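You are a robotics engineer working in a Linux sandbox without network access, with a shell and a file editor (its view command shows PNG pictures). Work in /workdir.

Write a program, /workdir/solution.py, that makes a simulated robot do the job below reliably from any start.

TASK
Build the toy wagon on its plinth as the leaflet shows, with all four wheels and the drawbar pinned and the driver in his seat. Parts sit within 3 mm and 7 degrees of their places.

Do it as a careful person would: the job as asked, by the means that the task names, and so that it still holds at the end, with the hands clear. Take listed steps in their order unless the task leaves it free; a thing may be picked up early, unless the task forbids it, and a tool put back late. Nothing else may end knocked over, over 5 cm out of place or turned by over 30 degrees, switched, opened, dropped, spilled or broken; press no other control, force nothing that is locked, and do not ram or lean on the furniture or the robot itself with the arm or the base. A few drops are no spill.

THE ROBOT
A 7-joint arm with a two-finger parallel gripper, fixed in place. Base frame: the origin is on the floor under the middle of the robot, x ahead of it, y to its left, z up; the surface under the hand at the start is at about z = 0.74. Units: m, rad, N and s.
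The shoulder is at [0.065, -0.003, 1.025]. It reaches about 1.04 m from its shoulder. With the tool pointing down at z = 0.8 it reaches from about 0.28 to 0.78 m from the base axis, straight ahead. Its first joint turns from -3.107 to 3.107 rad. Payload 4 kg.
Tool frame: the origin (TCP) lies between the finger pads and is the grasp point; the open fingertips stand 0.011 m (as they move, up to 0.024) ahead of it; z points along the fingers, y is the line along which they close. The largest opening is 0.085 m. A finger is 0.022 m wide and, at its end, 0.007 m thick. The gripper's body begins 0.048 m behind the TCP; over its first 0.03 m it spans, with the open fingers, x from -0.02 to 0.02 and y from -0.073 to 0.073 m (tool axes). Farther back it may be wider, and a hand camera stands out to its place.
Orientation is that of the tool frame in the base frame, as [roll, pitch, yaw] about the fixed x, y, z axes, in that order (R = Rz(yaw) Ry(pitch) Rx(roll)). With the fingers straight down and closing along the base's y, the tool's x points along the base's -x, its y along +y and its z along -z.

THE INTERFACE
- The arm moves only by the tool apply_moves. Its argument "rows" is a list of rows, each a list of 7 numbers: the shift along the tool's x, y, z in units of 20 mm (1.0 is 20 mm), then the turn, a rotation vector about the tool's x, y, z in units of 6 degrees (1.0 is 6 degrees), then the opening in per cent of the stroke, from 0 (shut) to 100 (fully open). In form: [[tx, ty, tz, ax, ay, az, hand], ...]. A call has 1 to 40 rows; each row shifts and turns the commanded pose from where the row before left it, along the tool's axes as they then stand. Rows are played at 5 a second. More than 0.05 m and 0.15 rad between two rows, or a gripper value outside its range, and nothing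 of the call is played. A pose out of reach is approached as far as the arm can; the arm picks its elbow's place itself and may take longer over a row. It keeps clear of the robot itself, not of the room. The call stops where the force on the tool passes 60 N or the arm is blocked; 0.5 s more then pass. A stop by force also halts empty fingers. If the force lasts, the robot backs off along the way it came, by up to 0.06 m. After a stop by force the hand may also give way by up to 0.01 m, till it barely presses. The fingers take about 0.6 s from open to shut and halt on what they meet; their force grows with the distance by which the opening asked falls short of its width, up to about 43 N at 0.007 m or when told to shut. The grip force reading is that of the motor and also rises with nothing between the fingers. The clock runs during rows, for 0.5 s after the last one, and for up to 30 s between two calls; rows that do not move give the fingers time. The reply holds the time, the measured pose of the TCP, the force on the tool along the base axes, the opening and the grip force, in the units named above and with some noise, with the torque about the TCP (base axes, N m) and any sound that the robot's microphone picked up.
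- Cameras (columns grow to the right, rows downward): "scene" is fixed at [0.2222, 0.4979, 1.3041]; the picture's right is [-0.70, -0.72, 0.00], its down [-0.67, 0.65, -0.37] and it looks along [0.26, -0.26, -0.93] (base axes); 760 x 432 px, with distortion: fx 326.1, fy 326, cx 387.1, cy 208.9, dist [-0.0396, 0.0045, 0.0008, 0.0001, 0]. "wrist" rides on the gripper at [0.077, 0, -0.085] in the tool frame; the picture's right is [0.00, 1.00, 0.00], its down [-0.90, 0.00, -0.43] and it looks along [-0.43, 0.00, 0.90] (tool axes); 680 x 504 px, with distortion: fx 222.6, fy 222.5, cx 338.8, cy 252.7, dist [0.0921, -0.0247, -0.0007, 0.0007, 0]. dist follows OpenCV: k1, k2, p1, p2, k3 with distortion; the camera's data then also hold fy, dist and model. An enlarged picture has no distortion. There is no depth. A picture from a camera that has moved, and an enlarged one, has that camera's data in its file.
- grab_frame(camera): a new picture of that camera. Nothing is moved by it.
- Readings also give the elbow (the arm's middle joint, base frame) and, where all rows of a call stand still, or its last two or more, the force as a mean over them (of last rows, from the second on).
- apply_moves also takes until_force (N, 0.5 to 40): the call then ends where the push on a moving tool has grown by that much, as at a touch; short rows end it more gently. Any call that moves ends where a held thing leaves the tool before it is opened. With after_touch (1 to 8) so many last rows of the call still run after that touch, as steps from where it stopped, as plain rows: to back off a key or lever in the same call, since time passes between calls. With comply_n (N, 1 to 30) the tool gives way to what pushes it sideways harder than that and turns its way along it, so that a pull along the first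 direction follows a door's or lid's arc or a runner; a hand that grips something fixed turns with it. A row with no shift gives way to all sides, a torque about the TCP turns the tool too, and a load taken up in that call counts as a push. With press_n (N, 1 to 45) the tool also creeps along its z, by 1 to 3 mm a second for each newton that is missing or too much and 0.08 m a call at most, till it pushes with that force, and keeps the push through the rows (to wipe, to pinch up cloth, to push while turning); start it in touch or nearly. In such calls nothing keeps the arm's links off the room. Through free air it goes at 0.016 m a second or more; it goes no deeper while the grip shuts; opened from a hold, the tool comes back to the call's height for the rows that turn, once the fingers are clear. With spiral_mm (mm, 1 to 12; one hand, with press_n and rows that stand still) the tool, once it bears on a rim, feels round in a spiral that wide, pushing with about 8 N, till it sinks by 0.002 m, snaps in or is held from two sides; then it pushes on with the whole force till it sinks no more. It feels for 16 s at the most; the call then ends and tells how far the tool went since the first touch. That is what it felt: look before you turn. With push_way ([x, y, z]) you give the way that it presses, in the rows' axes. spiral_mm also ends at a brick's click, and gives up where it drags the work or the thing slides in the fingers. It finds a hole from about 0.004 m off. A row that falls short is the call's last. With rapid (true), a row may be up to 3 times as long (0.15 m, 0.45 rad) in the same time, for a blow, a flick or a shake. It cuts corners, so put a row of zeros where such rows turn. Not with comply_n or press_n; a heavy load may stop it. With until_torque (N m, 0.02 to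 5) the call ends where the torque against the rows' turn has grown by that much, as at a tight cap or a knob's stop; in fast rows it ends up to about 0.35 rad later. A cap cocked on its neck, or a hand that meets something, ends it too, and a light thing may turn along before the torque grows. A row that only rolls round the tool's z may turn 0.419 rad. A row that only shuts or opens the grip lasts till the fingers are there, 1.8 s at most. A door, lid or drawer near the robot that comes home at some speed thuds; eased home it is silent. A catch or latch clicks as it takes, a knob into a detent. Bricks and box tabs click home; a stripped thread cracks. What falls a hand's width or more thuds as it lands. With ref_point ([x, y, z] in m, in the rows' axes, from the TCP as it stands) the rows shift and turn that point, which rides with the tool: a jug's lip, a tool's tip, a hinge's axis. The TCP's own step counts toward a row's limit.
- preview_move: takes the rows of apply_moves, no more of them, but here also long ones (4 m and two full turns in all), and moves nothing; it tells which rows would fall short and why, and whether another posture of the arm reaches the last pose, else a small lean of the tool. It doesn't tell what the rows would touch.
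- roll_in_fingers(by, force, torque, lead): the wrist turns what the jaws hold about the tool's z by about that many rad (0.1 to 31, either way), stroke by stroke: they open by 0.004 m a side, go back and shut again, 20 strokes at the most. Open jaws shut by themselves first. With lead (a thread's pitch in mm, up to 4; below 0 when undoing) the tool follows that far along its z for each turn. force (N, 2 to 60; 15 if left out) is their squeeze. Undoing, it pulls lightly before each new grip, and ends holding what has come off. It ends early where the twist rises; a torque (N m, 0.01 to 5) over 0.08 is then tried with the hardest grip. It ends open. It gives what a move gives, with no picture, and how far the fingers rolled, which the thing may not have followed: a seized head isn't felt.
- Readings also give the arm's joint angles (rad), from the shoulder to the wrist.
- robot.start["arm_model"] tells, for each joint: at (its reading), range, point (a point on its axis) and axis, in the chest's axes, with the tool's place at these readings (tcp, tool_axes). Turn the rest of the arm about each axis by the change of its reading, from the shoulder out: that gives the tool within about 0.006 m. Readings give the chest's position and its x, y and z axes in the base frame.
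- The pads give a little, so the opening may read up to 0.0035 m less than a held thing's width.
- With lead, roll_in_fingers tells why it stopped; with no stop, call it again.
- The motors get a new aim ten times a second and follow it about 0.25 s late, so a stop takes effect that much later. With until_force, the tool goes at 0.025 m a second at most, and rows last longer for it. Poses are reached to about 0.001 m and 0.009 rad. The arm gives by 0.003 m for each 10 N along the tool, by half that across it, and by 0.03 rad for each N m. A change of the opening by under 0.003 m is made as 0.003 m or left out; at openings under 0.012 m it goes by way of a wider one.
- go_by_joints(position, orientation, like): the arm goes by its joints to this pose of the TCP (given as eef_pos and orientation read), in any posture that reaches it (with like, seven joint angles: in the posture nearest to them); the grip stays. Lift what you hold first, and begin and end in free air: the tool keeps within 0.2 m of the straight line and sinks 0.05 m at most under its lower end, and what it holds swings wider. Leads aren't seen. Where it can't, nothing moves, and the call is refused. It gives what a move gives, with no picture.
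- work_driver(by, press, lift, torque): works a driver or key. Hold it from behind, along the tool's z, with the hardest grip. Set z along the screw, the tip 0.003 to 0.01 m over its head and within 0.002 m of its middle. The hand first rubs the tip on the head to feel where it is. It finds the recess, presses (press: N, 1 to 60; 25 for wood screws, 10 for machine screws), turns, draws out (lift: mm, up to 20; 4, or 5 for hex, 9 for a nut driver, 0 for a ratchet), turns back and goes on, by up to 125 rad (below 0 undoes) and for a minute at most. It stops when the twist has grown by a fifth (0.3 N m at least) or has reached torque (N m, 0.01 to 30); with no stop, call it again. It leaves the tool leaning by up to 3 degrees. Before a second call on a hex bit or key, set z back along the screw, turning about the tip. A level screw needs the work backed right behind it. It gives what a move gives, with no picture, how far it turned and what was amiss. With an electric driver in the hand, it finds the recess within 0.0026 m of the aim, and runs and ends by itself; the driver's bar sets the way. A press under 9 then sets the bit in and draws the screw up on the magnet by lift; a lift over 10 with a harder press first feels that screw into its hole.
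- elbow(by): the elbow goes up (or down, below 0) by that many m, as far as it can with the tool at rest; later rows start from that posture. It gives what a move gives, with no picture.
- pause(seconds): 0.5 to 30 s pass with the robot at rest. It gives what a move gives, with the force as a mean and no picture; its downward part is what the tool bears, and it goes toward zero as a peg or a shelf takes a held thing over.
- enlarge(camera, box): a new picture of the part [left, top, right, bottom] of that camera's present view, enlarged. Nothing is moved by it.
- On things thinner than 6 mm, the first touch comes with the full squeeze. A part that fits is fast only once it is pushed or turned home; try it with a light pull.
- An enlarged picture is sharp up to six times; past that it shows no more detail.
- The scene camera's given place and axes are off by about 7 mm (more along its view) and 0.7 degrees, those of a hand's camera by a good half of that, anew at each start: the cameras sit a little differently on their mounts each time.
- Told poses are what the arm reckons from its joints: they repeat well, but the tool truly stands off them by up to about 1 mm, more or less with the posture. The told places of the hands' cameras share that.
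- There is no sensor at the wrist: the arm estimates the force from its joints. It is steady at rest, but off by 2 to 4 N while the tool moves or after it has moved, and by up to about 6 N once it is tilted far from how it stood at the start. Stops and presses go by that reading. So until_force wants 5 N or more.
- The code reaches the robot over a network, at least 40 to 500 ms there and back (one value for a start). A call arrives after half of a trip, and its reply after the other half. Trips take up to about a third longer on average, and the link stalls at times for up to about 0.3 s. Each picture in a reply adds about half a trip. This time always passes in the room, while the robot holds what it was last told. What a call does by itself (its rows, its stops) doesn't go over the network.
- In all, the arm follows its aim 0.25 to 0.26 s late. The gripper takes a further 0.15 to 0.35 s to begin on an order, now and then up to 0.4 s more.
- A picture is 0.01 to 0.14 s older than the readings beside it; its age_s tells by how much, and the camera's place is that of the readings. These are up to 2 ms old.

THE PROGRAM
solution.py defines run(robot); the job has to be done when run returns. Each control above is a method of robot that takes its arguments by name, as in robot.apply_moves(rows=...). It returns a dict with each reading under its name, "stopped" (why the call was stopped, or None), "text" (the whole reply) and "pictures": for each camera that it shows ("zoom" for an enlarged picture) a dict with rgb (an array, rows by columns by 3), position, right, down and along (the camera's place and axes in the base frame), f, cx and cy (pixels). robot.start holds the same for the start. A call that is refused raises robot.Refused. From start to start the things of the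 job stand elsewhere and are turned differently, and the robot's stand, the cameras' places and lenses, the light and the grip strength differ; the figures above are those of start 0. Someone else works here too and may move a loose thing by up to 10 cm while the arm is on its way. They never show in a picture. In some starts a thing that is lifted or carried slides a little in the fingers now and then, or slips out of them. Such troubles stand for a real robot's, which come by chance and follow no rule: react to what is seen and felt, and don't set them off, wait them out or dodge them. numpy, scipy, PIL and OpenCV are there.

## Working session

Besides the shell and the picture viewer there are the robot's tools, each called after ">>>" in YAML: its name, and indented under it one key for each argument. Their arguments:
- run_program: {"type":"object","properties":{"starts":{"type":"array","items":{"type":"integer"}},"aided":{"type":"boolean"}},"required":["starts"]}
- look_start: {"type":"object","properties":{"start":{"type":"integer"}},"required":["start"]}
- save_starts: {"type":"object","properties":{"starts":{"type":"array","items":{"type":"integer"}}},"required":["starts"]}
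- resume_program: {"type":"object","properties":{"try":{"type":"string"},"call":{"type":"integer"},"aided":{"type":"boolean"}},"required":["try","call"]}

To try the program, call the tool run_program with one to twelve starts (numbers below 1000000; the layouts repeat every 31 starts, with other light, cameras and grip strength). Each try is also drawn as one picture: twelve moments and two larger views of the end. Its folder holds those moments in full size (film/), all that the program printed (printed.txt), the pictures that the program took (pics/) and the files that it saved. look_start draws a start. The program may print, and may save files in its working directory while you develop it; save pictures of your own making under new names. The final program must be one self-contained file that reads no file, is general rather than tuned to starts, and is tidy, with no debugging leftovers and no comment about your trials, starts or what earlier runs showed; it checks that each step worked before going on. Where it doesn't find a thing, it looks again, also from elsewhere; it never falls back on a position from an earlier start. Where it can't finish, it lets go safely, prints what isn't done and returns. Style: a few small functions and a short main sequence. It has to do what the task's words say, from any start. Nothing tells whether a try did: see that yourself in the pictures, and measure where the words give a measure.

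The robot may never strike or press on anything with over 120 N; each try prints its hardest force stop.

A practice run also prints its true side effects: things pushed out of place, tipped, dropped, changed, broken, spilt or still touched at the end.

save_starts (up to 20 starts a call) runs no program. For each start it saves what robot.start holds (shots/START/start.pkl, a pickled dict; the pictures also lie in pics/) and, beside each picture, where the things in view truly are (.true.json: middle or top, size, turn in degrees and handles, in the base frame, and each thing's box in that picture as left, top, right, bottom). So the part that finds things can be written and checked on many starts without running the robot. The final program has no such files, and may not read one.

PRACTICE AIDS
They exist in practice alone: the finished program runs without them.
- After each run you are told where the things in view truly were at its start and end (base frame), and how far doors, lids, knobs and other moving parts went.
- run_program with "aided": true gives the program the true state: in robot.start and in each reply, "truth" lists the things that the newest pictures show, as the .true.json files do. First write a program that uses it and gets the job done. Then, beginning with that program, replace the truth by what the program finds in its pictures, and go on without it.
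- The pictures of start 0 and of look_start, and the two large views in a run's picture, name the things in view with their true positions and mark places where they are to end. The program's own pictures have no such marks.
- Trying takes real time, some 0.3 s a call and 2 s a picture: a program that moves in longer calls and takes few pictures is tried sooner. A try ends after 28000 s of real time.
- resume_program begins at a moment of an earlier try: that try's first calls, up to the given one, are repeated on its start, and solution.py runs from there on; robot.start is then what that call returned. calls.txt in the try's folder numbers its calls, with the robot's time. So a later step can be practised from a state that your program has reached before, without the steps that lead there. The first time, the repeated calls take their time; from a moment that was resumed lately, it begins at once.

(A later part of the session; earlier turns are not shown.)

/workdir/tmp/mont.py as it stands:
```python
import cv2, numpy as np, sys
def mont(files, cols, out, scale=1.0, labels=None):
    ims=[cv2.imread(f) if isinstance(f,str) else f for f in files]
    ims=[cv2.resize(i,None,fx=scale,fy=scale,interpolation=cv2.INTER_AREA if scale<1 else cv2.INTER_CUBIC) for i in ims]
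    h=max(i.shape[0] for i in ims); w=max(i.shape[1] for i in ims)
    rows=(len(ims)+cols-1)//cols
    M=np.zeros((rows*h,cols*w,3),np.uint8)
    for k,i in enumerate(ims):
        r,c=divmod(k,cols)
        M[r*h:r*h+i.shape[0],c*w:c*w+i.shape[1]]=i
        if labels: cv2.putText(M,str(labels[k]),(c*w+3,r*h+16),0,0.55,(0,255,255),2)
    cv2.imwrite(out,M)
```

```bash
cd /workdir && cat src/30_vision.py src/40_arm.py src/45_wagon.py
```

```text
# ---------------------------------------------------------------- seeing

# For each colour, the ranges of its warmth, log(r / b), and its redness, log(r b / g g), once the jig is made neutral.
HUES = np.array([(-0.2, 0.2, -0.2, 0.2), (0.22, 0.95, -0.35, 0.15), (0.24, 1.0, -0.03, 0.27), (0.5, 9, 0.4, 9),
                 (-9, -0.36, -0.5, 0.5), (0.8, 9, -9, -0.4)])


def likeness(rgb, colour):
    """From 0 to 1, how much the pixels look like the colour."""
    logs, hues = np.log(rgb + 5), HUES[colour]
    warmth, redness = logs @ np.float32([1, 0, -1]), logs @ np.float32([1, -2, 1])
    inside = np.minimum(np.minimum(warmth - hues[..., 0], hues[..., 1] - warmth),
                        np.minimum(redness - hues[..., 2], hues[..., 3] - redness))
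    return np.clip(0.5 + inside / 0.14, 0, 1)


class View:
    """A picture without distortion, with the poses of the camera and the fingers as it was taken."""

    def __init__(self, picture, camera, fingers, white):
        self.rgb = (picture["rgb"] / white).astype(np.float32)
        self.f, self.centre = picture["f"], np.array([picture["cx"], picture["cy"]])
        self.size = np.array(self.rgb.shape[1::-1])
        self.camera, self.fingers = camera, fingers
        self.blurs = {}

    @property
    def eye(self):
        return self.camera[:3, 3]

    def pixels(self, points):
        local = moved(inv(self.camera), points)
        return self.centre + self.f * local[..., :2] / np.maximum(local[..., 2:], 1)

    def ray(self, pixel):
        return unit(self.camera[:3, :3] @ np.r_[(pixel - self.centre) / self.f, 1])

    def at_height(self, pixel, height):
        ray = self.ray(pixel)
        return self.eye + ray * (height - self.eye[2]) / min(ray[2], -0.01)

    def grain(self, point):
        """How long a pixel is at the point."""
        return max((point - self.eye) @ self.camera[:3, 2], 1) / self.f

    def blurred(self, blur):
        if blur not in self.blurs:
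            self.blurs[blur] = cv2.GaussianBlur(self.rgb, (0, 0), blur)
        return self.blurs[blur]

    def colours(self, pixels, blur=0.7):
        return cv2.remap(self.blurred(blur), pixels.astype(np.float32), None, cv2.INTER_LINEAR,
                         borderMode=cv2.BORDER_REPLICATE)

    def shows(self, points, things=()):
        """Which of the points are in the picture, with neither the fingers nor the things before them."""
        pixels = self.pixels(points)
        seen = np.all((pixels > 3) & (pixels < self.size - 4), axis=1)
        for thing in (self.fingers, *things):
            outline = self.pixels(thing.corners)
            near = seen & np.all((pixels > outline.min(axis=0) - 15) & (pixels < outline.max(axis=0) + 15), axis=1)
            if near.any():
                ahead = points[near] + 2.5 * unit(self.eye - points[near])
                seen[near] = ~thing.hides(ahead, self.eye, 0.6)
        return seen

    def draw(self, mask, thing, colours=None, origin=0, scale=1.0):
        """Paints a thing into a mask: 1 where it shows one of the colours (any, if none is given), else 0."""
        pieces = [(moved(inv(self.camera) @ thing.pose, corners), own) for corners, own in thing.shape.hulls]
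        for local, own in sorted(pieces, key=lambda piece: -norm(piece[0].mean(axis=0))):
            ahead, behind = local[local[:, 2] > 5][:, None], local[local[:, 2] <= 5]
            cuts = ahead + (behind - ahead) * (ahead[..., 2:] - 5) / (ahead[..., 2:] - behind[:, 2:])
            local = np.hstack([ahead, cuts]).reshape(-1, 3)
            if len(local):
                pixels = (self.centre + self.f * local[:, :2] / local[:, 2:] - origin) * scale
                outline = cv2.convexHull(np.round(pixels * 8).astype(np.int32))
                cv2.fillConvexPoly(mask, outline, int(colours is None or own in colours), shift=3)
        return mask


def visible_edges(thing, view, others):
    """The edge samples that the view should show: points, outward normals across the line of sight, colours, sorts."""
    edges = thing.shape.edges
    sight = unit(moved(inv(thing.pose), view.eye) - edges[:, :3])
    one, other = dot(sight, edges[:, 6:9]), dot(sight, edges[:, 9:12])
    sorts = np.where((one * other < 0) & (edges[:, 13] != RIM), OUTLINE, edges[:, 13])
    keep = np.choose(sorts.astype(int), [one * other < 0, np.minimum(one, other) > 0.15, one > 0.2])
    away = np.where(((one > other) | (sorts == RIM))[:, None], edges[:, 9:12], edges[:, 6:9])[keep]
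    edges, sorts, out = edges[keep], sorts[keep], unit(np.cross(edges[keep, 3:6], sight[keep]))
    out = (out * np.sign(dot(out, away))[:, None]) @ thing.pose[:3, :3].T
    points = moved(thing.pose, edges[:, :3])
    off = moved(thing.pose, edges[:, :3] + 0.3 * unit(edges[:, 6:9] + edges[:, 9:12]))
    keep = view.shows(points, others) & ~thing.hides(off + 0.2 * out * (sorts == OUTLINE)[:, None], view.eye, 0)
    return points[keep], out[keep], edges[keep, 12].astype(int), sorts[keep]


def match_edges(thing, view, others, reach):
    """Looks for each visible edge sample within reach. Gives points, normals, how far along its normal each edge
    was found, whether it was found, and how long a pixel is there."""
    points, out, colours, sorts = visible_edges(thing, view, others)
    if not len(points):
        return points, out, np.zeros(0), np.zeros(0, bool), np.ones(0)
    pixels = view.pixels(points)
    across = unit((out @ view.camera[:3, :3])[:, :2])
    grain = 0.1 / dot(view.pixels(points + 0.1 * out) - pixels, across)
    stride = max(1, int(round(reach / np.median(grain) / 12)))
    span = int(np.clip(reach / np.median(grain) / stride, 3, 18))
    steps = np.arange(-span - 3, span + 4) * stride
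    track = pixels[:, None] + steps[:, None] * across[:, None]
    beside = (across @ [[0, 1], [-1, 0]])[:, None] * 1.5
    rgb = sum(view.colours(track + k * beside, 0.7 * min(stride, 3)) for k in (-1, 0, 1)) / 3
    like = likeness(rgb, colours[:, None])
    slope = norm(rgb[:, 2:] - rgb[:, :-2])
    strength = slope / (norm(rgb[:, 1:-1]) + 40)
    before, here, after = slope[:, 1:-3], slope[:, 2:-2], slope[:, 3:-1]
    merit = np.sqrt(strength[:, 2:-2]) * ((here >= before) & (here > after) & (strength[:, 2:-2] > 0.025))
    merit *= norm(rgb[:, 6:] - rgb[:, :-6]) > 0.05 * (norm(rgb[:, 3:-3]) + 40)
    merit *= like[:, :-6] * (1 - 0.6 * like[:, 6:] * (sorts == OUTLINE)[:, None])
    merit *= (sorts != RIM)[:, None] | (norm(rgb[:, 5:-1]) < norm(rgb[:, 1:-5]))
    merit *= np.exp(-0.7 * np.linspace(-1, 1, 2 * span + 1) ** 2)
    best = np.arange(len(points)), merit.argmax(axis=1)
    fine = (after[best] - before[best]) / np.maximum(4 * here[best] - 2 * before[best] - 2 * after[best], 1e-6)
    return points, out, (steps[3:-3][best[1]] + stride * np.clip(fine, -1, 1)) * grain, merit[best] > 0.03, grain


def levers(pivot, points, normals):
    """How far the points go along their normals for a shift and turn of the pivot's frame."""
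    normals = normals @ pivot[:3, :3]
    return np.hstack([normals, np.cross(moved(inv(pivot), points), normals)])


def robust_step(rows, gaps, noise, state, spread, reach):
    """The change of state that closes most of the gaps, where the state is expected within spread of 0."""
    step, share = np.zeros(len(state)), min(1.0, 60 / max(len(gaps), 1))
    for scale in (reach, reach / 2, reach / 4, reach / 6):
        scale = np.maximum(scale, 1.5 * noise)
        weights = share / np.maximum(noise, scale / 3) ** 2 / (1 + ((gaps - rows @ step) / scale) ** 2) ** 2
        step = np.linalg.solve(rows.T * weights @ rows + np.diag(spread ** -2.0),
                               rows.T @ (weights * gaps) - state / spread ** 2)
    return step


def reaches(first):
    return [first] + [first * 0.6 ** k for k in range(12) if first * 0.6 ** k > 0.6] + [0.6, 0.5]


def fit(thing, views, spread, others=(), reach=4.0, pivot=None):
    """Fits a thing's edges to the views, which may disagree a little. spread tells by how much the thing may be off,
    in mm and degrees along the pivot's axes. Gives the pose and the share of the edges that lie where they should."""
    pivot = frame(thing.middle) if pivot is None else pivot
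    spread = np.r_[spread[:3], np.radians(spread[3:]), [0.6 if len(views) > 1 else 0.001] * 3 * len(views)]
    state, pose = 0 * spread, thing.pose
    for reach in reaches(reach):
        matches = [match_edges(Thing(thing.shape, shifted(pose, slack)), view, others, reach)
                   for view, slack in zip(views, state[6:].reshape(-1, 3))]
        points, out, gaps, found, grain = (np.concatenate(column) for column in zip(*matches))
        if found.sum() < 12:
            return thing.pose, 0.0
        rows = np.hstack([levers(pivot @ frame(state[:3]), points, out), block_diag(*(match[1] for match in matches))])
        step = robust_step(rows[found], gaps[found], 0.06 + 0.4 * grain[found], state, spread, reach)
        state += step
        pose = pivot @ frame(state[:3], state[3:6]) @ inv(pivot) @ thing.pose
    return pose, np.mean(found & (np.abs(gaps - rows @ step) < 0.3 + 0.8 * grain))


def fit_mount(chassis, views):
    """Fits the chassis and the error of the camera's mounting together, to views with the hand turned differently."""
    spread = np.array([20, 20, 0.1, 0.004, 0.004, 0.2, 6, 6, 6, 0.015, 0.015, 0.015])
    state, start, cameras = np.zeros(12), chassis.pose, [view.camera for view in views]
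    for reach in [9.0, *reaches(9.0)]:
        columns = []
        for view in views:
            points, out, gaps, found, grain = match_edges(chassis, view, (), reach)
            rows = np.hstack([levers(chassis.pose, points, out), -levers(view.camera, points, out)])
            columns.append((rows, gaps, found, grain))
        rows, gaps, found, grain = (np.concatenate(column) for column in zip(*columns))
        state += robust_step(rows[found], gaps[found], 0.4 * grain[found], state, spread, reach)
        chassis.pose, error = start @ frame(state[:3], state[3:6]), frame(state[6:9], state[9:])
        for view, camera in zip(views, cameras):
            view.camera = camera @ error
    return error, np.mean(found & (np.abs(gaps) < 0.3 + 0.8 * grain))


def plan_view(view, pose, xs, ys):
    """The picture laid out on the xy plane of a pose, at one pixel a millimetre."""
    x, y = np.meshgrid(np.arange(*xs, dtype=np.float32), np.arange(*ys, dtype=np.float32))
    pixels = view.pixels(moved(pose, np.dstack([x, y, 0 * x])))
    return view.colours(pixels) * np.all((pixels > 0) & (pixels < view.size), axis=-1)[..., None]


def spot_deck(view, height):
    """The pose of the deck from the pattern of its holes, or None; height is about where its top is."""
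    corner = np.round(view.eye[:2]) - 700
    plan = plan_view(view, frame((*corner, height)), (0, 1400), (0, 1400))
    filled = cv2.morphologyEx(plan, cv2.MORPH_CLOSE, np.ones((17, 17), np.uint8))
    dark = (plan[..., 0] < 0.68 * filled[..., 0]) & (filled[..., 0] > 1.25 * filled[..., 2])
    _, _, stats, centres = cv2.connectedComponentsWithStats(dark.astype(np.uint8))
    centres = centres[(stats[:, 4] > 8) & (stats[:, 2:4].max(axis=1) < 20)] + corner
    if len(centres) < 6:
        return None
    spots, holes, tree = centres @ (1, 1j), DECK_HOLES @ (1, 1j), cKDTree(centres)
    best, pose = 0, None
    for a, b in ((1, 4), (2, 3), (3, 6)):
        turns = (spots[None] - spots[:, None]) / (holes[b] - holes[a])
        for i, j in np.argwhere(np.abs(np.abs(turns) - 1) < 0.15):
            expected = spots[i] + turns[i, j] * (holes - holes[a])
            misses, nearest = tree.query(np.column_stack([expected.real, expected.imag]))
            merit = np.sum(np.maximum(3 - misses, 0))
            if np.sum(misses < 2.5) >= 6 and merit > best:
                turn, at = np.polyfit(holes[misses < 2.5], spots[nearest[misses < 2.5]], 1)
                middle = view.eye + ((at.real, at.imag, height) - view.eye) / abs(turn)
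                best, pose = merit, frame(middle, Z * np.angle(turn))
    return pose
# ---------------------------------------------------------------- the arm

def camera_pose(picture):
    along = unit(np.array(picture["along"], float))
    return axes_frame(unit(np.cross(along, picture["right"])), along, 1000 * np.array(picture["position"]))


def upright(spin, at=(0, 0, 0)):
    """The tool pointing down, with the camera's side toward that heading."""
    return frame(at, Z * spin) @ frame(turn=X * np.pi)


class Arm:
    """Moves and pictures. Every move starts from the last reading, so errors do not add up."""

    def __init__(self, robot):
        self.robot, self.asked, self.origin = robot, STROKE, np.eye(4)
        self.note(robot.start)
        self.lens = robot.start["pictures"]["wrist"]
        self.mount, self.mount_error = inv(self.tool) @ camera_pose(self.lens), np.eye(4)
        self.white = np.ones(3)
        model = robot.start["arm_model"]
        shoulder, elbow, wrist, tcp = 1000 * np.array([*model["point"][1::2], model["tcp"]])
        self.links = norm(elbow - shoulder), norm(wrist - elbow), norm(tcp - wrist)
        self.shoulder = 1000 * np.array(robot.start["chest position"]) + shoulder @ np.array(robot.start["chest axes"])

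    def rebase(self, pose):
        """From here on, poses are counted from this one."""
        self.origin = self.origin @ pose
        self.tool, self.shoulder = inv(pose) @ self.tool, moved(inv(pose), self.shoulder)

    def note(self, reply):
        turn = Rotation.from_euler("xyz", reply["orientation"]).as_rotvec()
        self.tool = inv(self.origin) @ frame(1000 * np.array(reply["eef_pos"]), turn)
        self.opening, self.joints = 1000 * reply["opening"], np.array(reply["joint angles"])
        self.force = np.array(reply["wrist_force"]) @ self.origin[:3, :3]
        return not reply["stopped"]

    def follow(self, poses, **options):
        """Goes through the poses, a row each. Tells whether nothing stopped it."""
        for first in range(0, len(poses), 40):
            piece = poses[first:first + 40]
            steps = [inv(a) @ b for a, b in zip([self.tool, *piece], piece)]
            rows = [np.r_[step[:3, 3] / 20, turn_of(step) / (6 * DEG), 100 * self.asked / STROKE] for step in steps]
            if not self.note(self.robot.apply_moves(rows=np.round(rows, 5).tolist(), **options)):
                return False
        return True

    def move(self, pose, step=45.0, **options):
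        return self.follow(line(self.tool, pose, step), **options)

    def set_fingers(self, opening):
        self.asked = min(opening, STROKE)
        self.follow([self.tool])

    def posture(self, tools):
        """Joint angles that reach the poses with the elbow straight up, and how far the wrist is from the shoulder."""
        upper, fore, hand = self.links
        y, z = tools[..., :3, 1], tools[..., :3, 2]
        wrist = tools[..., :3, 3] - hand * z - self.shoulder
        span, ahead, side = norm(wrist), unit(wrist), unit(np.cross(Z, wrist))
        rise, drop = (np.arccos(np.clip((a * a + span ** 2 - b * b) / (2 * a * span), -1, 1))
                      for a, b in ((upper, fore), (fore, upper)))
        forearm = ahead * np.cos(drop)[..., None] - np.cross(ahead, side) * np.sin(drop)[..., None]
        hinge = unit(np.cross(forearm, z))
        hinge = hinge * np.where(dot(hinge, side) < 0, -1, 1)[..., None]
        about = [np.arctan2(dot(np.cross(a, b), axis), dot(a, b))
                 for a, b, axis in ((side, hinge, -forearm), (forearm, z, hinge), (-hinge, y, -z))]
        lower = [heading(wrist), np.arccos(ahead[..., 2]) - rise, 0 * span, rise + drop]
        return np.stack(lower + about, axis=-1), span

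    def strain(self, tools):
        """How awkward the poses are for the arm; endless where they are out of reach or lean too far."""
        joints, span = self.posture(tools)
        twist, bend, roll = (np.abs(joints[..., k]) / DEG for k in (4, 5, 6))
        spare = sum(self.links[:2]) - span
        lean = np.arccos(np.clip(-tools[..., 2, 2], -1, 1)) / DEG
        excesses = ((45 - spare) / 18, (330 - span) / 35, (twist - 55) / 20, (25 - bend) / 18, (roll - 135) / 22)
        cost = sum(np.maximum(excess, 0) ** 2 for excess in excesses) + (lean / 30) ** 2
        return np.where((spare > 7) & (span > 258) & (bend < 113) & (lean < 61), cost, np.inf)

    def roll(self, tools, near=None):
        """How far the poses are rolled from where the last joint is at its middle, counted the short way to near."""
        joints = self.posture(tools)[0]
        x, z = tools[..., :3, 0], tools[..., :3, 2]
        roll = heading(x - z * x[..., 2:] / (z[..., 2:] - 1.000001)) - joints[..., 0]
        near = joints[..., 6] if near is None else near
        return near + (roll - near + np.pi) % (2 * np.pi) - np.pi

    def swing(self, start, end):
        """Poses from start to end, rolling the way round that the last joint allows."""
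        ends = [np.r_[pose[:3, 3], turn_between(-Z, pose[:3, 2]), self.roll(pose, near) + self.posture(pose)[0][0]]
                for pose, near in ((start, self.joints[6]), (end, None))]
        change = ends[1] - ends[0]
        count = int(max(norm(change[:3]) / 40, (norm(change[3:6]) + abs(change[6])) / 0.14)) + 1
        return [frame(v[:3], v[3:6]) @ upright(v[6]) for v in np.linspace(*ends, count + 1)[1:]]

    def is_at(self, pose):
        return norm(pose[:3, 3] - self.tool[:3, 3]) < 8 and norm(turn_of(inv(pose) @ self.tool)) < 2 * DEG

    def unwind(self, pose):
        """Goes to a pose in free air by the joints, into a plain posture."""
        joints, pose = self.posture(pose)[0], self.origin @ pose
        joints[0] += heading(self.origin[:3, 0])
        orientation = Rotation.from_matrix(pose[:3, :3]).as_euler("xyz")
        try:
            self.note(self.robot.go_by_joints(position=(pose[:3, 3] / 1000).tolist(), orientation=orientation.tolist(),
                                              like=np.clip(joints, -2.9, 2.9).tolist()))
        except self.robot.Refused as refusal:
            raise Setback(f"the arm finds no way there ({refusal})") from refusal

    def look(self, points=None, margin=6):
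        """A picture from the hand, enlarged as far as it still takes in the points."""
        size = np.array(self.lens["rgb"].shape[1::-1])
        middle = half = size / 2
        if points is not None:
            local = moved(inv(self.tool @ self.mount @ self.mount_error), points)
            slopes = np.clip(local[:, :2] / np.maximum(local[:, 2:], 1), -1.5, 1.5)
            bulge = np.polyval([*self.lens.get("dist", (0, 0))[1::-1], 1], np.minimum(dot(slopes, slopes), 2))
            pixels = np.clip(self.lens["f"] * slopes * bulge[:, None] + (self.lens["cx"], self.lens["cy"]), 0, size)
            half = size / 2 * np.clip(((np.ptp(pixels, axis=0) + 2 * margin) / size).max(), 1 / 6, 1)
            middle = np.clip((pixels.min(axis=0) + pixels.max(axis=0)) / 2, half, size - half)
        box = [int(round(edge)) for edge in (*(middle - half), *(middle + half))]
        return self.view_of(self.robot.enlarge(camera="wrist", box=box)["pictures"]["zoom"])

    def view_of(self, picture):
        camera = inv(self.origin) @ camera_pose(picture)
        self.tool = camera @ inv(self.mount)
        fingers = Thing(finger_shape(round(self.opening)), self.tool)
        return View(picture, camera @ self.mount_error, fingers, self.white)
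# ---------------------------------------------------------------- finding the wagon

def search_deck(arm):
    """Looks from where the hand is, then from all around, until the deck shows."""
    height = BENCH_HEIGHT - BENCH
    for bearing in (None, heading(arm.tool[:3, 3]), *(np.array([40, 0, -40, -80, 80]) * DEG)):
        if bearing is not None:
            at = (430 * np.cos(bearing), 430 * np.sin(bearing), height + 280)
            arm.follow(arm.swing(arm.tool, upright(bearing, at) @ frame(turn=Y * 20 * DEG)))
        deck = spot_deck(arm.look(), height)
        if deck is not None:
            return deck
    raise Setback("the wagon's chassis is nowhere to be seen")


def measure_wagon(arm):
    """Feels the deck's height, then fits the chassis and the camera's mounting to views from three sides."""
    deck = search_deck(arm)
    first = np.sign(arm.joints[6]) * np.pi / 2

    def view_from(spin, height):
        pose = deck @ upright(spin, (-30, 0, height))
        if not np.isfinite(arm.strain(pose)):
            pose = deck @ frame((-30, 0, height), Y * -12 * DEG) @ upright(spin)
        arm.follow(arm.swing(arm.tool, pose) + [pose] * 2)
        return arm.look(Thing(CHASSIS, deck).corners, margin=15)

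    views = [view_from(first, 190)]
    deck = spot_deck(views[0], deck[2, 3])
    if deck is None:
        raise Setback("the deck does not show from nearby")
    arm.asked = 30.0
    arm.move(deck @ upright(first, (-30, 0, fingertip(30) + 16)))
    if arm.move(shifted(arm.tool, -32 * Z), 0.8, until_force=6):
        raise Setback("the deck cannot be felt")
    deck[2, 3] = arm.tool[2, 3] - fingertip(arm.opening)
    arm.asked = STROKE
    arm.move(shifted(arm.tool, 30 * Z))
    views += [view_from(spin, 55) for spin in (first, 0, -first)]
    chassis = Thing(CHASSIS, deck)
    board = moved(deck, [(x, y, BOARD) for x in range(-200, 100, 10) for y in range(-150, 150, 10)])
    tint = np.median(np.hstack([v.colours(v.pixels(board[v.shows(board, [chassis])])[None]) for v in views])[0], axis=0)
    white = (tint / tint.mean()).astype(np.float32)
    for view in views:
        view.rgb, view.blurs = view.rgb / white, {}
    error, score = fit_mount(chassis, views)
    if score < 0.6:
        raise Setback("the chassis does not fit the pictures")
    arm.white, arm.mount_error = arm.white * white, arm.mount_error @ error
    arm.rebase(frame(chassis.pose[:3, 3], Z * heading(chassis.pose[:3, 0])))
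```

```bash
cd /workdir && cat src/50_bench.py src/60_plan.py; cat tmp/dbg.py
```

```text
# ---------------------------------------------------------------- what is where

FREE, LEVEL = (6, 6, 6, 12, 12, 12), (5, 5, 0.2, 0.3, 0.3, 10)  # spreads of a part at any pose, and of one at rest
STEADY = (1.5, 1.5, 0.8, 0.05, 0.05, 0.4)  # the spread of the chassis and the jig
SURE = 0.5  # the share of a part's edges that has to be seen


def square(size):
    return np.ones((int(size) | 1,) * 2, np.uint8)


def outline_guesses(kind, view, evidence, pixel, level):
    """For each way that the kind can lie, the poses whose outlines take in most evidence around the pixel."""
    middle = view.at_height(pixel, level + 6)
    scale = 56 * view.grain(middle) / norm(np.ptp(kind.shape.corners, axis=0))
    window = cv2.warpAffine(evidence, np.c_[np.eye(2) * scale, 64 - pixel * scale], (128, 128))
    for up in kind.ups:
        trials = []
        for yaw in range(0, 360, 360 if kind.is_round and up[0] == 0 else 8):
            thing = Thing(kind.shape, kind.lying(up, yaw * DEG, middle - 6 * Z))
            stamp = view.draw(np.zeros((88, 88), np.float32), thing, [kind.colour], pixel - 44 / scale, scale)
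            _, merit, _, spot = cv2.minMaxLoc(cv2.matchTemplate(window, stamp, cv2.TM_CCORR))
            shift = view.at_height(pixel + (np.array(spot) - 20) / scale, level + 6) - middle
            trials.append((merit / scale ** 2, Part(kind, shifted(thing.pose, shift))))
        merits = np.array([trial[0] for trial in trials])
        peaks = np.all([merits >= np.roll(merits, k) for k in range(-6, 7)], axis=0)
        yield from (trials[k] for k in np.flatnonzero(peaks))


def coverage(part, evidence):
    """From 0 to 1, how well a part's outline and the evidence near it cover each other in the views."""
    agreed = disputed = 0
    for view, marks in evidence.items():
        own = view.draw(np.zeros(marks.shape, np.uint8), part, [part.kind.colour])
        gap = cv2.distanceTransform(1 - own, cv2.DIST_L2, 3)
        agreed += np.sum(marks[gap == 0] > 0)
        disputed += np.sum(marks[gap == 0] < 0) + np.sum(marks[(gap > 1) & (gap < 6 / view.grain(part.middle))] > 0)
    return agreed / (agreed + disputed + 1)


class Bench:
    """The jig around the chassis, the parts that have been seen, and the places where they belong."""

    def __init__(self):
        self.chassis = chassis = Thing(CHASSIS, frame())
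        self.leaflet = Thing(Shape(100).box((-4, 30), (62, 500), (0, 330)), frame((133, 0, BENCH), Y * 25 * DEG))
        self.floors = [Thing(Shape(100).box(xs, ys, (-thickness, 0)), frame(Z * top)) for xs, ys, top, thickness in (
            ((-96, 96), (-36, 36), 0, 1), (BOARD_X, BOARD_Y, BOARD, 60), ((-250, 400), (-560, 560), BENCH, 200))]
        self.fixtures = [chassis, self.leaflet, Thing(block_shape(73, 43, 23), frame(Z * -40))]
        self.parts, self.holders = [], []
        for x, y in product((-50, 40), (-195, 195)):
            self.add_holder(WHEEL, (x, y, -51), (32, 16), [(0, 0)], 0, frame(Z * 19, X * np.pi / 2), 11)
        self.add_holder(STAKE, (-17.5, 322.5, -48), (39, 39), list(product((-22.5, 22.5), repeat=2)), 5.6,
                        frame(Z * -11), 11, 3)
        self.add_holder(PIN, (-130, 305, -34), (13.6, 55.5), [(0, -40), (0, 0), (0, 40)], 3.1, frame(Z * -26), 26, 8)
        self.add_holder(PIN, (-130, -285, -34), (13.6, 35.5), [(0, -20), (0, 20)], 3.1, frame(Z * -26), 26, 8)
        self.add_holder(SEAT, (-160, -152, -52), (12, 29), [(0, 0)], 0, frame(), 10, 3)
        self.homes = {fixture: fixture.pose for fixture in self.fixtures}
        self.places = [
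            *(Slot(WHEEL, chassis, frame((x, side * 60.5, AXLE), X * np.pi / 2), Y * side * 39.5)
              for x, side in AXLE_ENDS),
            *(Slot(PIN, chassis, frame((x, side * 77.5, AXLE - 20)), Z * 26) for x, side in AXLE_ENDS),
            Slot(DRAWBAR, chassis, frame((*HITCH_HOLE, -21.6)), X * -26),
            Slot(PIN, chassis, frame((*HITCH_HOLE, -26)), Z * 26),
            *(Slot(STAKE, chassis, frame((*hole, -11)), Z * 11) for hole in STAKE_HOLES),
            *(Slot(RAIL, chassis, frame((37, y, 50.5)), Z * 12) for y in (28, -28)),
            Slot(SEAT, chassis, frame((-52, 0, 0)), Z * 10),
            Slot(DRIVER, chassis, frame((-52, 0, 8)), Z * 10)]

    def add_holder(self, kind, top, half, holes, radius, seat, depth, drop=0):
        block = Thing(block_shape(*half, top[2] - BOARD, holes if radius else (), radius), frame(top))
        self.fixtures.append(block)
        self.holders += [Slot(kind, block, shifted(seat, (*hole, 0)), Z * depth, drop) for hole in holes]

    def others(self, *left_out):
        return [thing for thing in self.fixtures + self.parts if thing not in left_out]

    def slot_of(self, part):
        return next((slot for slot in self.places + self.holders if slot.holds(part)), None)

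    def is_loose(self, thing):
        return thing in self.parts and not self.slot_of(thing)

    def part_in(self, slot):
        return next((part for part in self.parts if slot.holds(part)), None)

    def is_filled(self, slot):
        part = self.part_in(slot)
        return part is not None and np.all(np.abs(slot.offset(part)) < (2.0, 2.0, 6 * DEG))

    def missing(self):
        return [kind for kind in KINDS if sum(part.kind is kind for part in self.parts) < kind.count]

    def evidence(self, view, colour):
        """1 where the view shows the colour and nothing known accounts for it, 0 where it can't tell, else -1."""
        rgb = view.blurred(1.0)
        like, (covered, owned) = likeness(rgb, colour), np.zeros((2, *rgb.shape[:2]), np.uint8)
        deck, board, bench = self.floors
        if colour == BROWN:
            around = cv2.morphologyEx(rgb[..., 1], cv2.MORPH_CLOSE, square(22 * view.f / (view.eye[2] - BOARD)))
            like = np.minimum(like, np.clip((1 - rgb[..., 1] / (around + 1)) / 0.22, 0, 1))
        if colour == WOOD:
            view.draw(view.draw(owned, bench), board, ())
        alike = (WOOD, BROWN, RED, BLUE, YELLOW) if colour in (WOOD, BROWN) else (colour,)
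        if WOOD in alike:
            view.draw(view.draw(owned, self.chassis), deck, None if colour == WOOD else ())
        for thing in (self.leaflet, view.fingers, *(part for part in self.parts if part.kind.colour in alike)):
            view.draw(owned, thing)
        for thing in self.others():
            view.draw(covered, thing)
        return np.float32(np.maximum(2 * like - 1, covered - 1.0) * (cv2.dilate(owned, square(3 + view.f / 90)) == 0))

    def patches(self, view, evidence):
        """The middles of the patches of evidence that are about as large as a part, with the levels under them."""
        _, _, stats, centres = cv2.connectedComponentsWithStats(
            cv2.morphologyEx(np.uint8(evidence > 0.2), cv2.MORPH_OPEN, square(2 + view.f / 300)))
        for area, pixel in sorted(zip(stats[1:, 4], centres[1:]), key=lambda patch: -patch[0])[:12]:
            points = np.array([view.at_height(pixel, floor.pose[2, 3] + 6) for floor in self.floors])
            levels = [floor.pose[2, 3] for floor, point in zip(self.floors, points) if floor.distance([point]) < 35]
            if self.floors[1].distance([points[1] - 36 * Z]) < -20:
                levels.remove(BENCH)
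            if levels and 70 < area * view.grain(points[1]) ** 2 < 12000:
                yield pixel, levels

    def identify(self, colour, evidence, view, pixel, levels):
        """The part that explains a patch best in all views."""
        guesses = [guess for kind, level in product(KINDS, levels) if kind.colour == colour
                   for guess in outline_guesses(kind, view, evidence[view], pixel, level)]
        guesses = sorted((guess for guess in guesses if self.misfit(guess[1]) < 9), key=lambda guess: -guess[0])
        parts = [part for merit, part in guesses[:10] if merit > 0.7 * guesses[0][0]]
        for part in parts:
            part.score = self.measure(part, list(evidence)) * coverage(part, evidence)
            part.score /= 1 + (self.misfit(part) / 5) ** 4
        return max(parts, key=lambda part: part.score, default=None)

    def misfit(self, part):
        """How far a part would float above, or sink into, what is around it."""
        return abs(clearance(part.shape.balls, part.pose, self.others(part) + self.floors)[0])

    def measure(self, part, views):
        """Fits a loose part to views from several places, level with what it lies on if that fits too."""
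        others = self.others(part)
        part.pose, score = fit(part, views, FREE if len(views) > 1 else LEVEL, others, reach=5)
        rested = self.rested(part)
        if rested is not None:
            pose, level_score = fit(Thing(part.shape, rested), views, LEVEL, others, reach=2)
            if level_score > 0.85 * score:
                part.pose, score = pose, max(score, level_score)
        return score

    def rested(self, part):
        """The part's pose set right onto a floor, or None if it doesn't seem to rest on one."""
        up, kind = part.pose[2, :3], part.kind
        turns = [frame(turn=Z * heading(up) * kind.is_round) @ flip for flip in kind.flips]
        nearest = max(np.vstack([moved(turn, kind.ups) for turn in turns]), key=up.dot)
        pose = frame(part.middle, turn_between(part.pose[:3, :3] @ nearest, Z)) @ shifted(part.pose, -part.middle)
        foot = Thing(part.shape, pose).corners[:, 2].min()
        level = min((floor.pose[2, 3] for floor in self.floors), key=lambda top: abs(top - foot))
        return shifted(pose, Z * (level - foot)) if nearest @ up > np.cos(5 * DEG) and abs(level - foot) < 2.5 else None

    def refit(self, host, views, *held):
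        """Fits the chassis or a holder as the views show it, and takes along what it holds."""
        home = self.homes[host]
        pose, score = fit(Thing(host.shape, home), views, STEADY, [*self.others(host), *held], 3.5, home)
        if DEBUG: print('   host', (pose - self.homes[host])[:3, 3].round(1), round(turn_of(pose)[2] / DEG, 2), round(score, 2))
        if score > SURE:
            for part in [self.part_in(slot) for slot in self.places + self.holders if slot.host is host]:
                if part is not None:
                    part.pose = pose @ inv(host.pose) @ part.pose
            host.pose = pose
        return score > SURE

    def examine(self, slot, views):
        """Notes whether the views show a part in the slot, and how deep it sits."""
        along, across = (3, 0.4) if self.refit(slot.host, views) else (0.7, 1.5)
        self.parts = [part for part in self.parts if not slot.holds(part)]
        spread, fits = np.r_[np.where(slot.way, along, across), 2, 2, 2], []
        for out in np.arange(0, slot.depth - 3, 6.0):
            part = Part(slot.kind, shifted(slot.pose, slot.way * out))
            part.pose, part.score = fit(part, views, spread, self.others(), reach=3)
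            fits.append(part)
            if part.score > 0.75:
                break
        part = max(fits, key=lambda part: part.score)
        if DEBUG: print('   examine', slot.kind.name, slot.pose[:3, 3].round(), np.round(np.array(slot.offset(part)) / (1, 1, DEG), 1), round(part.score, 2))
        if part.score > SURE and slot.holds(part):
            self.parts.append(part)

    def track(self, views):
        """Follows the loose parts that the views take in, and forgets those that are no longer where they were."""
        for part in list(filter(self.is_loose, self.parts)):
            others = self.others(part)
            if any(view.shows(part.corners, others).mean() > 0.6 for view in views):
                part.pose, score = fit(part, views, LEVEL, others)
                if DEBUG: print('   track', part.kind.name, part.middle.round(1), round(score, 2))
                if score < SURE:
                    self.parts.remove(part)

    def discover(self, views):
        """Adds the loose parts that the views show. Gives those that are in doubt, the likeliest first."""
        doubts = []
        for colour in (RED, BLUE, YELLOW, BROWN) + (WOOD,) * (STAKE in self.missing()):
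            evidence = {view: self.evidence(view, colour) for view in views}
            for view in views:
                tried = [(-99, -99)]
                while patch := next((p for p in self.patches(view, evidence[view]) if norm(p[0] - tried).min() > 3), None):
                    tried.append(patch[0])
                    part = self.identify(colour, evidence, view, *patch)
                    if DEBUG and part: print('   blob', part.kind.name, part.middle.round(1), part.pose[2, :3].round(2), round(part.score, 2))
                    if part is not None and part.score > (0.45 if part.kind in self.missing() else 0.6):
                        self.parts.append(part)
                        evidence = {each: self.evidence(each, colour) for each in views}
                    elif part is not None:
                        doubts.append(part)
        return sorted((part for part in doubts if part.score > 0.05), key=lambda part: -part.score)
# ---------------------------------------------------------------- choosing grips

TRANSFER = 9.0  # what it costs to take a part up once more, against the costs of awkward poses and narrow gaps


class Station:
    """A pose where a part is taken or left, with the tool's pose and its cost for every grip and symmetric turn."""

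    def __init__(self, arm, kind, pose, out, slot=None, part=None, cost=0.0):
        if kind.is_round:
            level = pose[2, :3] if abs(pose[2, 2]) < 0.97 else pose[0, :3]
            pose = pose @ frame(turn=Z * heading(level))
        self.kind, self.pose, self.out, self.slot, self.part, self.is_checked = kind, pose, out, slot, part, False
        self.tools = pose @ kind.same[:, None] @ kind.grips
        self.costs = cost + np.maximum(arm.strain(self.tools), arm.strain(shifted(self.tools, out + 40 * Z)))

    def check(self, bench, mover):
        """Adds the cost of coming near things. Loose parts that are in the way at a slot can be cleared first."""
        things = bench.others(self.part or mover)
        loose = [thing for thing in things if self.slot and not self.part and bench.is_loose(thing)]
        things = [thing for thing in things if thing not in loose]
        for width, shift in product(np.unique(self.kind.widths), (0 * Z, self.out, self.out + 20 * Z)):
            chosen = (self.kind.widths == width) & np.isfinite(self.costs)
            balls, tools = hand_balls(width + PLAY), shifted(self.tools[chosen], shift)
            gaps = clearance(balls, tools, things, 5)
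            gaps[clearance(balls, tools, bench.floors[1:], 1) < 0.4] = 0
            crowded = clearance(balls, tools, loose, 3) < 3
            self.costs[chosen] += np.where(gaps > 0.5, (5 - gaps) ** 2 / 5 + TRANSFER * crowded, np.inf)
        self.is_checked = True

    def grip_costs(self):
        return self.costs.min(axis=0) + (not self.is_checked)

    def tool(self, grip):
        return self.tools[self.costs[:, grip].argmin(), grip]


def way_out(bench, part):
    """The shortest slide after which a loose part can be lifted, or None if it is boxed in."""
    things = bench.others(part)
    least = min(2, clearance(part.shape.balls, part.pose, things)[0] - 0.5)
    for slide in [0 * X] + [length * way for length in range(10, 80, 10) for way in ring(12)]:
        path = [slide * share + 2 * Z for share in (0.25, 0.5, 0.75)] + [slide + rise * Z for rise in range(2, 80, 6)]
        if clearance(part.shape.balls, [shifted(part.pose, step) for step in path], things, 3).min() >= least:
            return slide + 2 * Z
    return None


def free_spots(bench, mover, count=3):
    """Points of the board, off the wagon's sides and front, with most room around them."""
    points = np.array([(x, y, BOARD + 5) for x in range(-180, 70, 10) for y in range(-390, 400, 10) if abs(y) > 80])
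    room = np.min([thing.distance(points) for thing in bench.others(mover)], axis=0)
    room = np.minimum(room, norm(np.maximum(np.abs(points[:, :2]) - (100, 135), 0)))
    room = np.minimum(room, np.minimum(points[:, 0] - BOARD_X[0], BOARD_X[1] - points[:, 0]) + 10)
    room -= np.abs(points[:, 1]) / 25
    for _ in range(count):
        best = points[room.argmax()]
        room[norm(points - best) < 150] = -np.inf
        yield best - 5 * Z


def source(arm, bench, part, cost=0.0):
    slot = bench.slot_of(part)
    out = slot.way * (slot.depth + 4 - slot.offset(part)[0]) if slot else way_out(bench, part)
    return Station(arm, part.kind, part.pose, 2 * Z if out is None else out, slot, part, cost + 30 * (out is None))


def goal(arm, slot):
    return Station(arm, slot.kind, shifted(slot.pose, slot.way * slot.drop), slot.way * (slot.depth + 4), slot)


def spots(arm, bench, part, ups):
    """Stations on the free board, where the part stays clear of everything and of the edges."""
    for spot, up, yaw in product(free_spots(bench, part), ups, range(0, 360, 30)):
        laid = Part(part.kind, part.kind.lying(up, yaw * DEG, spot))
        if (yaw == 0 or up[0] or not part.kind.is_round) and bench.floors[1].distance(laid.corners * (1, 1, 0) + (BOARD - 30) * Z).max() < 0:
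            gap = clearance(laid.shape.balls, laid.pose, bench.others(part), 20)[0]
            if gap > 6 and not any(blocks(laid, slot) for slot in bench.places if not bench.is_filled(slot)):
                yield Station(arm, part.kind, laid.pose, 2 * Z, cost=(20 - gap) / 4)


def blocks(part, slot):
    """Whether a loose part lies in the way of what goes into the slot."""
    if norm(part.middle - slot.pose[:3, 3]) > 220:
        return False
    path = [shifted(slot.pose, slot.way * out) for out in np.linspace(0, slot.depth + 12, 8)]
    return clearance(slot.kind.shape.balls, path, [part], 4).min() < 4


def next_transfer(bench, sources, stops, goals):
    """The first transfer of the cheapest way from a source to a goal: where from, by which grip and where to.
    Each stop pairs a station where the part can be left with that where it is taken up again."""
    mover = sources[0].part if len(sources) == 1 else None
    extra = sources[0].kind.costs + TRANSFER
    puts, takes = goals + [stop[0] for stop in stops], [stop[1] for stop in stops] + sources
    while True:
        put_costs, take_costs = (np.array([station.grip_costs() for station in group]) for group in (puts, takes))
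        remaining = np.full(len(takes), np.inf)
        for _ in range(5):
            onward = put_costs + np.r_[np.zeros(len(goals)), remaining[:len(stops)]][:, None]
            totals = take_costs + extra + onward.min(axis=0)
            remaining = totals.min(axis=1)
        take, route = len(stops) + remaining[len(stops):].argmin(), []
        if not np.isfinite(remaining[take]):
            return None
        while take >= 0 and len(route) < 5:
            grip = totals[take].argmin()
            put = onward[:, grip].argmin()
            route.append((takes[take], grip, puts[put]))
            take = put - len(goals)
        unchecked = {station for transfer in route for station in transfer[::2] if not station.is_checked}
        if not unchecked:
            if DEBUG: print('  route', round(remaining[len(stops):].min(), 1), [(a.pose[:3, 3].round().tolist(), int(g), b.pose[:3, 3].round().tolist()) for a, g, b in route])
            return route[0]
        for station in unchecked:
            station.check(bench, mover)


def plan_for(arm, bench, parts, slot):
    """The next transfer that brings one of the parts nearer to the slot, or None."""
    sources = [source(arm, bench, part, norm(part.middle - slot.pose[:3, 3]) / 100) for part in parts]
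    stops = [(station, station) for station in spots(arm, bench, parts[0], slot.kind.ups[:slot.kind.steady])]
    stops += [(goal(arm, holder), Station(arm, slot.kind, holder.pose, holder.way * holder.depth, holder))
              for holder in bench.holders if holder.kind is slot.kind and not bench.part_in(holder)]
    return next_transfer(bench, sources, stops, [goal(arm, slot)])


def plan_aside(arm, bench, part):
    """The transfer that takes a part out of the way, or None."""
    goals = list(spots(arm, bench, part, part.kind.ups[:part.kind.steady]))
    goals += [goal(arm, holder) for holder in bench.holders if holder.kind is part.kind and not bench.part_in(holder)]
    return next_transfer(bench, [source(arm, bench, part)], [], goals) if goals else None
import sys,json,glob,time,pickle; sys.path.insert(0,'/workdir'); sys.path.insert(0,'/workdir/tmp')
from lib import *
import lib
from mont import mont
np.set_printoptions(precision=2,suppress=True,linewidth=170)
def loadpic(f):
    c=json.load(open(f.replace('.png','.json'))); c['rgb']=cv2.imread(f)[...,::-1].copy()
    for k in('position','right','down','along'): c[k]=np.array(c[k])
    return c
def overlay(view,things,others=(),gain=1.3,sc=1,im=None):
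    if im is None: im=cv2.resize(np.clip(view.rgb[...,::-1]*gain,0,255).astype(np.uint8),None,fx=sc,fy=sc,interpolation=cv2.INTER_CUBIC)
    for t in things:
        p,o,g,f,gr=match_edges(t,view,[x for x in others if x is not t],0.6)
        for q,gg,ff,r in zip(view.pixels(p),g,f,gr):
            cv2.circle(im,tuple(np.round(((q+0.5)*sc-0.5)*8).astype(int)),8,(0,255,0) if ff and abs(gg)<0.3+0.8*r else (255,0,255),-1,cv2.LINE_AA,3)
    return im
def survey(s):
    d=pickle.load(open(f'/workdir/data/survey/{s}.pkl','rb'))
    V=[View(dict(rgb=v['rgb'],f=v['f'],cx=v['centre'][0],cy=v['centre'][1]),v['camera'],Thing(finger_shape(85),v['tool']),d['white']) for v in d['views']]
    T=[]
    for v in d['views']:
        tr=v['truth']; tr=tr['things'] if isinstance(tr,dict) else tr
        for t in tr:
            c=moved(inv(d['W']),1000*np.array(t['centre']))
            if not any(n==t['name'] and norm(c-q)<9 for n,q,_ in T): T.append((t['name'],c,t))
    return d,V,T
class Rec:
    def __init__(s,run):
        s.dir='/workdir/runs/'+run; d=pickle.load(open(s.dir+'/states.pkl','rb')); s.start=d['start']; s.S={x['n']:x for x in d['states']}
        F=sorted(glob.glob(s.dir+'/pics/*_zoom.png'),key=lambda f:int(f.split('/')[-1].split('_')[0]))
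        k=next(i for i,f in enumerate(F) if np.allclose(json.load(open(f[:-3]+'json'))['position'],d['states'][0]['pos'],atol=1e-6))
        s.F=dict(zip(s.S,F[k:]))
    def get(s,n):
        st=s.S[n]; arm=Arm(s); arm.rebase(st['origin']); arm.mount_error=st['err']; arm.white=st['white']; arm.opening=st['opening']; arm.joints=st['joints']
        v=arm.view_of(loadpic(s.F[n])); B=Builder(arm); b=B.bench
        b.parts=[Part(KINDS[k],p) for k,p in st['parts']]
        for f,p in zip(b.fixtures,st['fix']): f.pose=p
        if st['held']:
            k,B.grasp,B.width=st['held']; B.held=Part(KINDS[k],arm.tool@B.grasp)
        return v,B
    def raw(s,n): return cv2.imread(s.F[n])
    def truth(s,n):
        st=s.S[n]; return [(t['name'],moved(inv(st['origin']),1000*np.array(t['centre'])).round(1),t['tilt'],round(t['yaw']-heading(st['origin'][:3,0])/DEG)) for t in st['truth'] or []]
```

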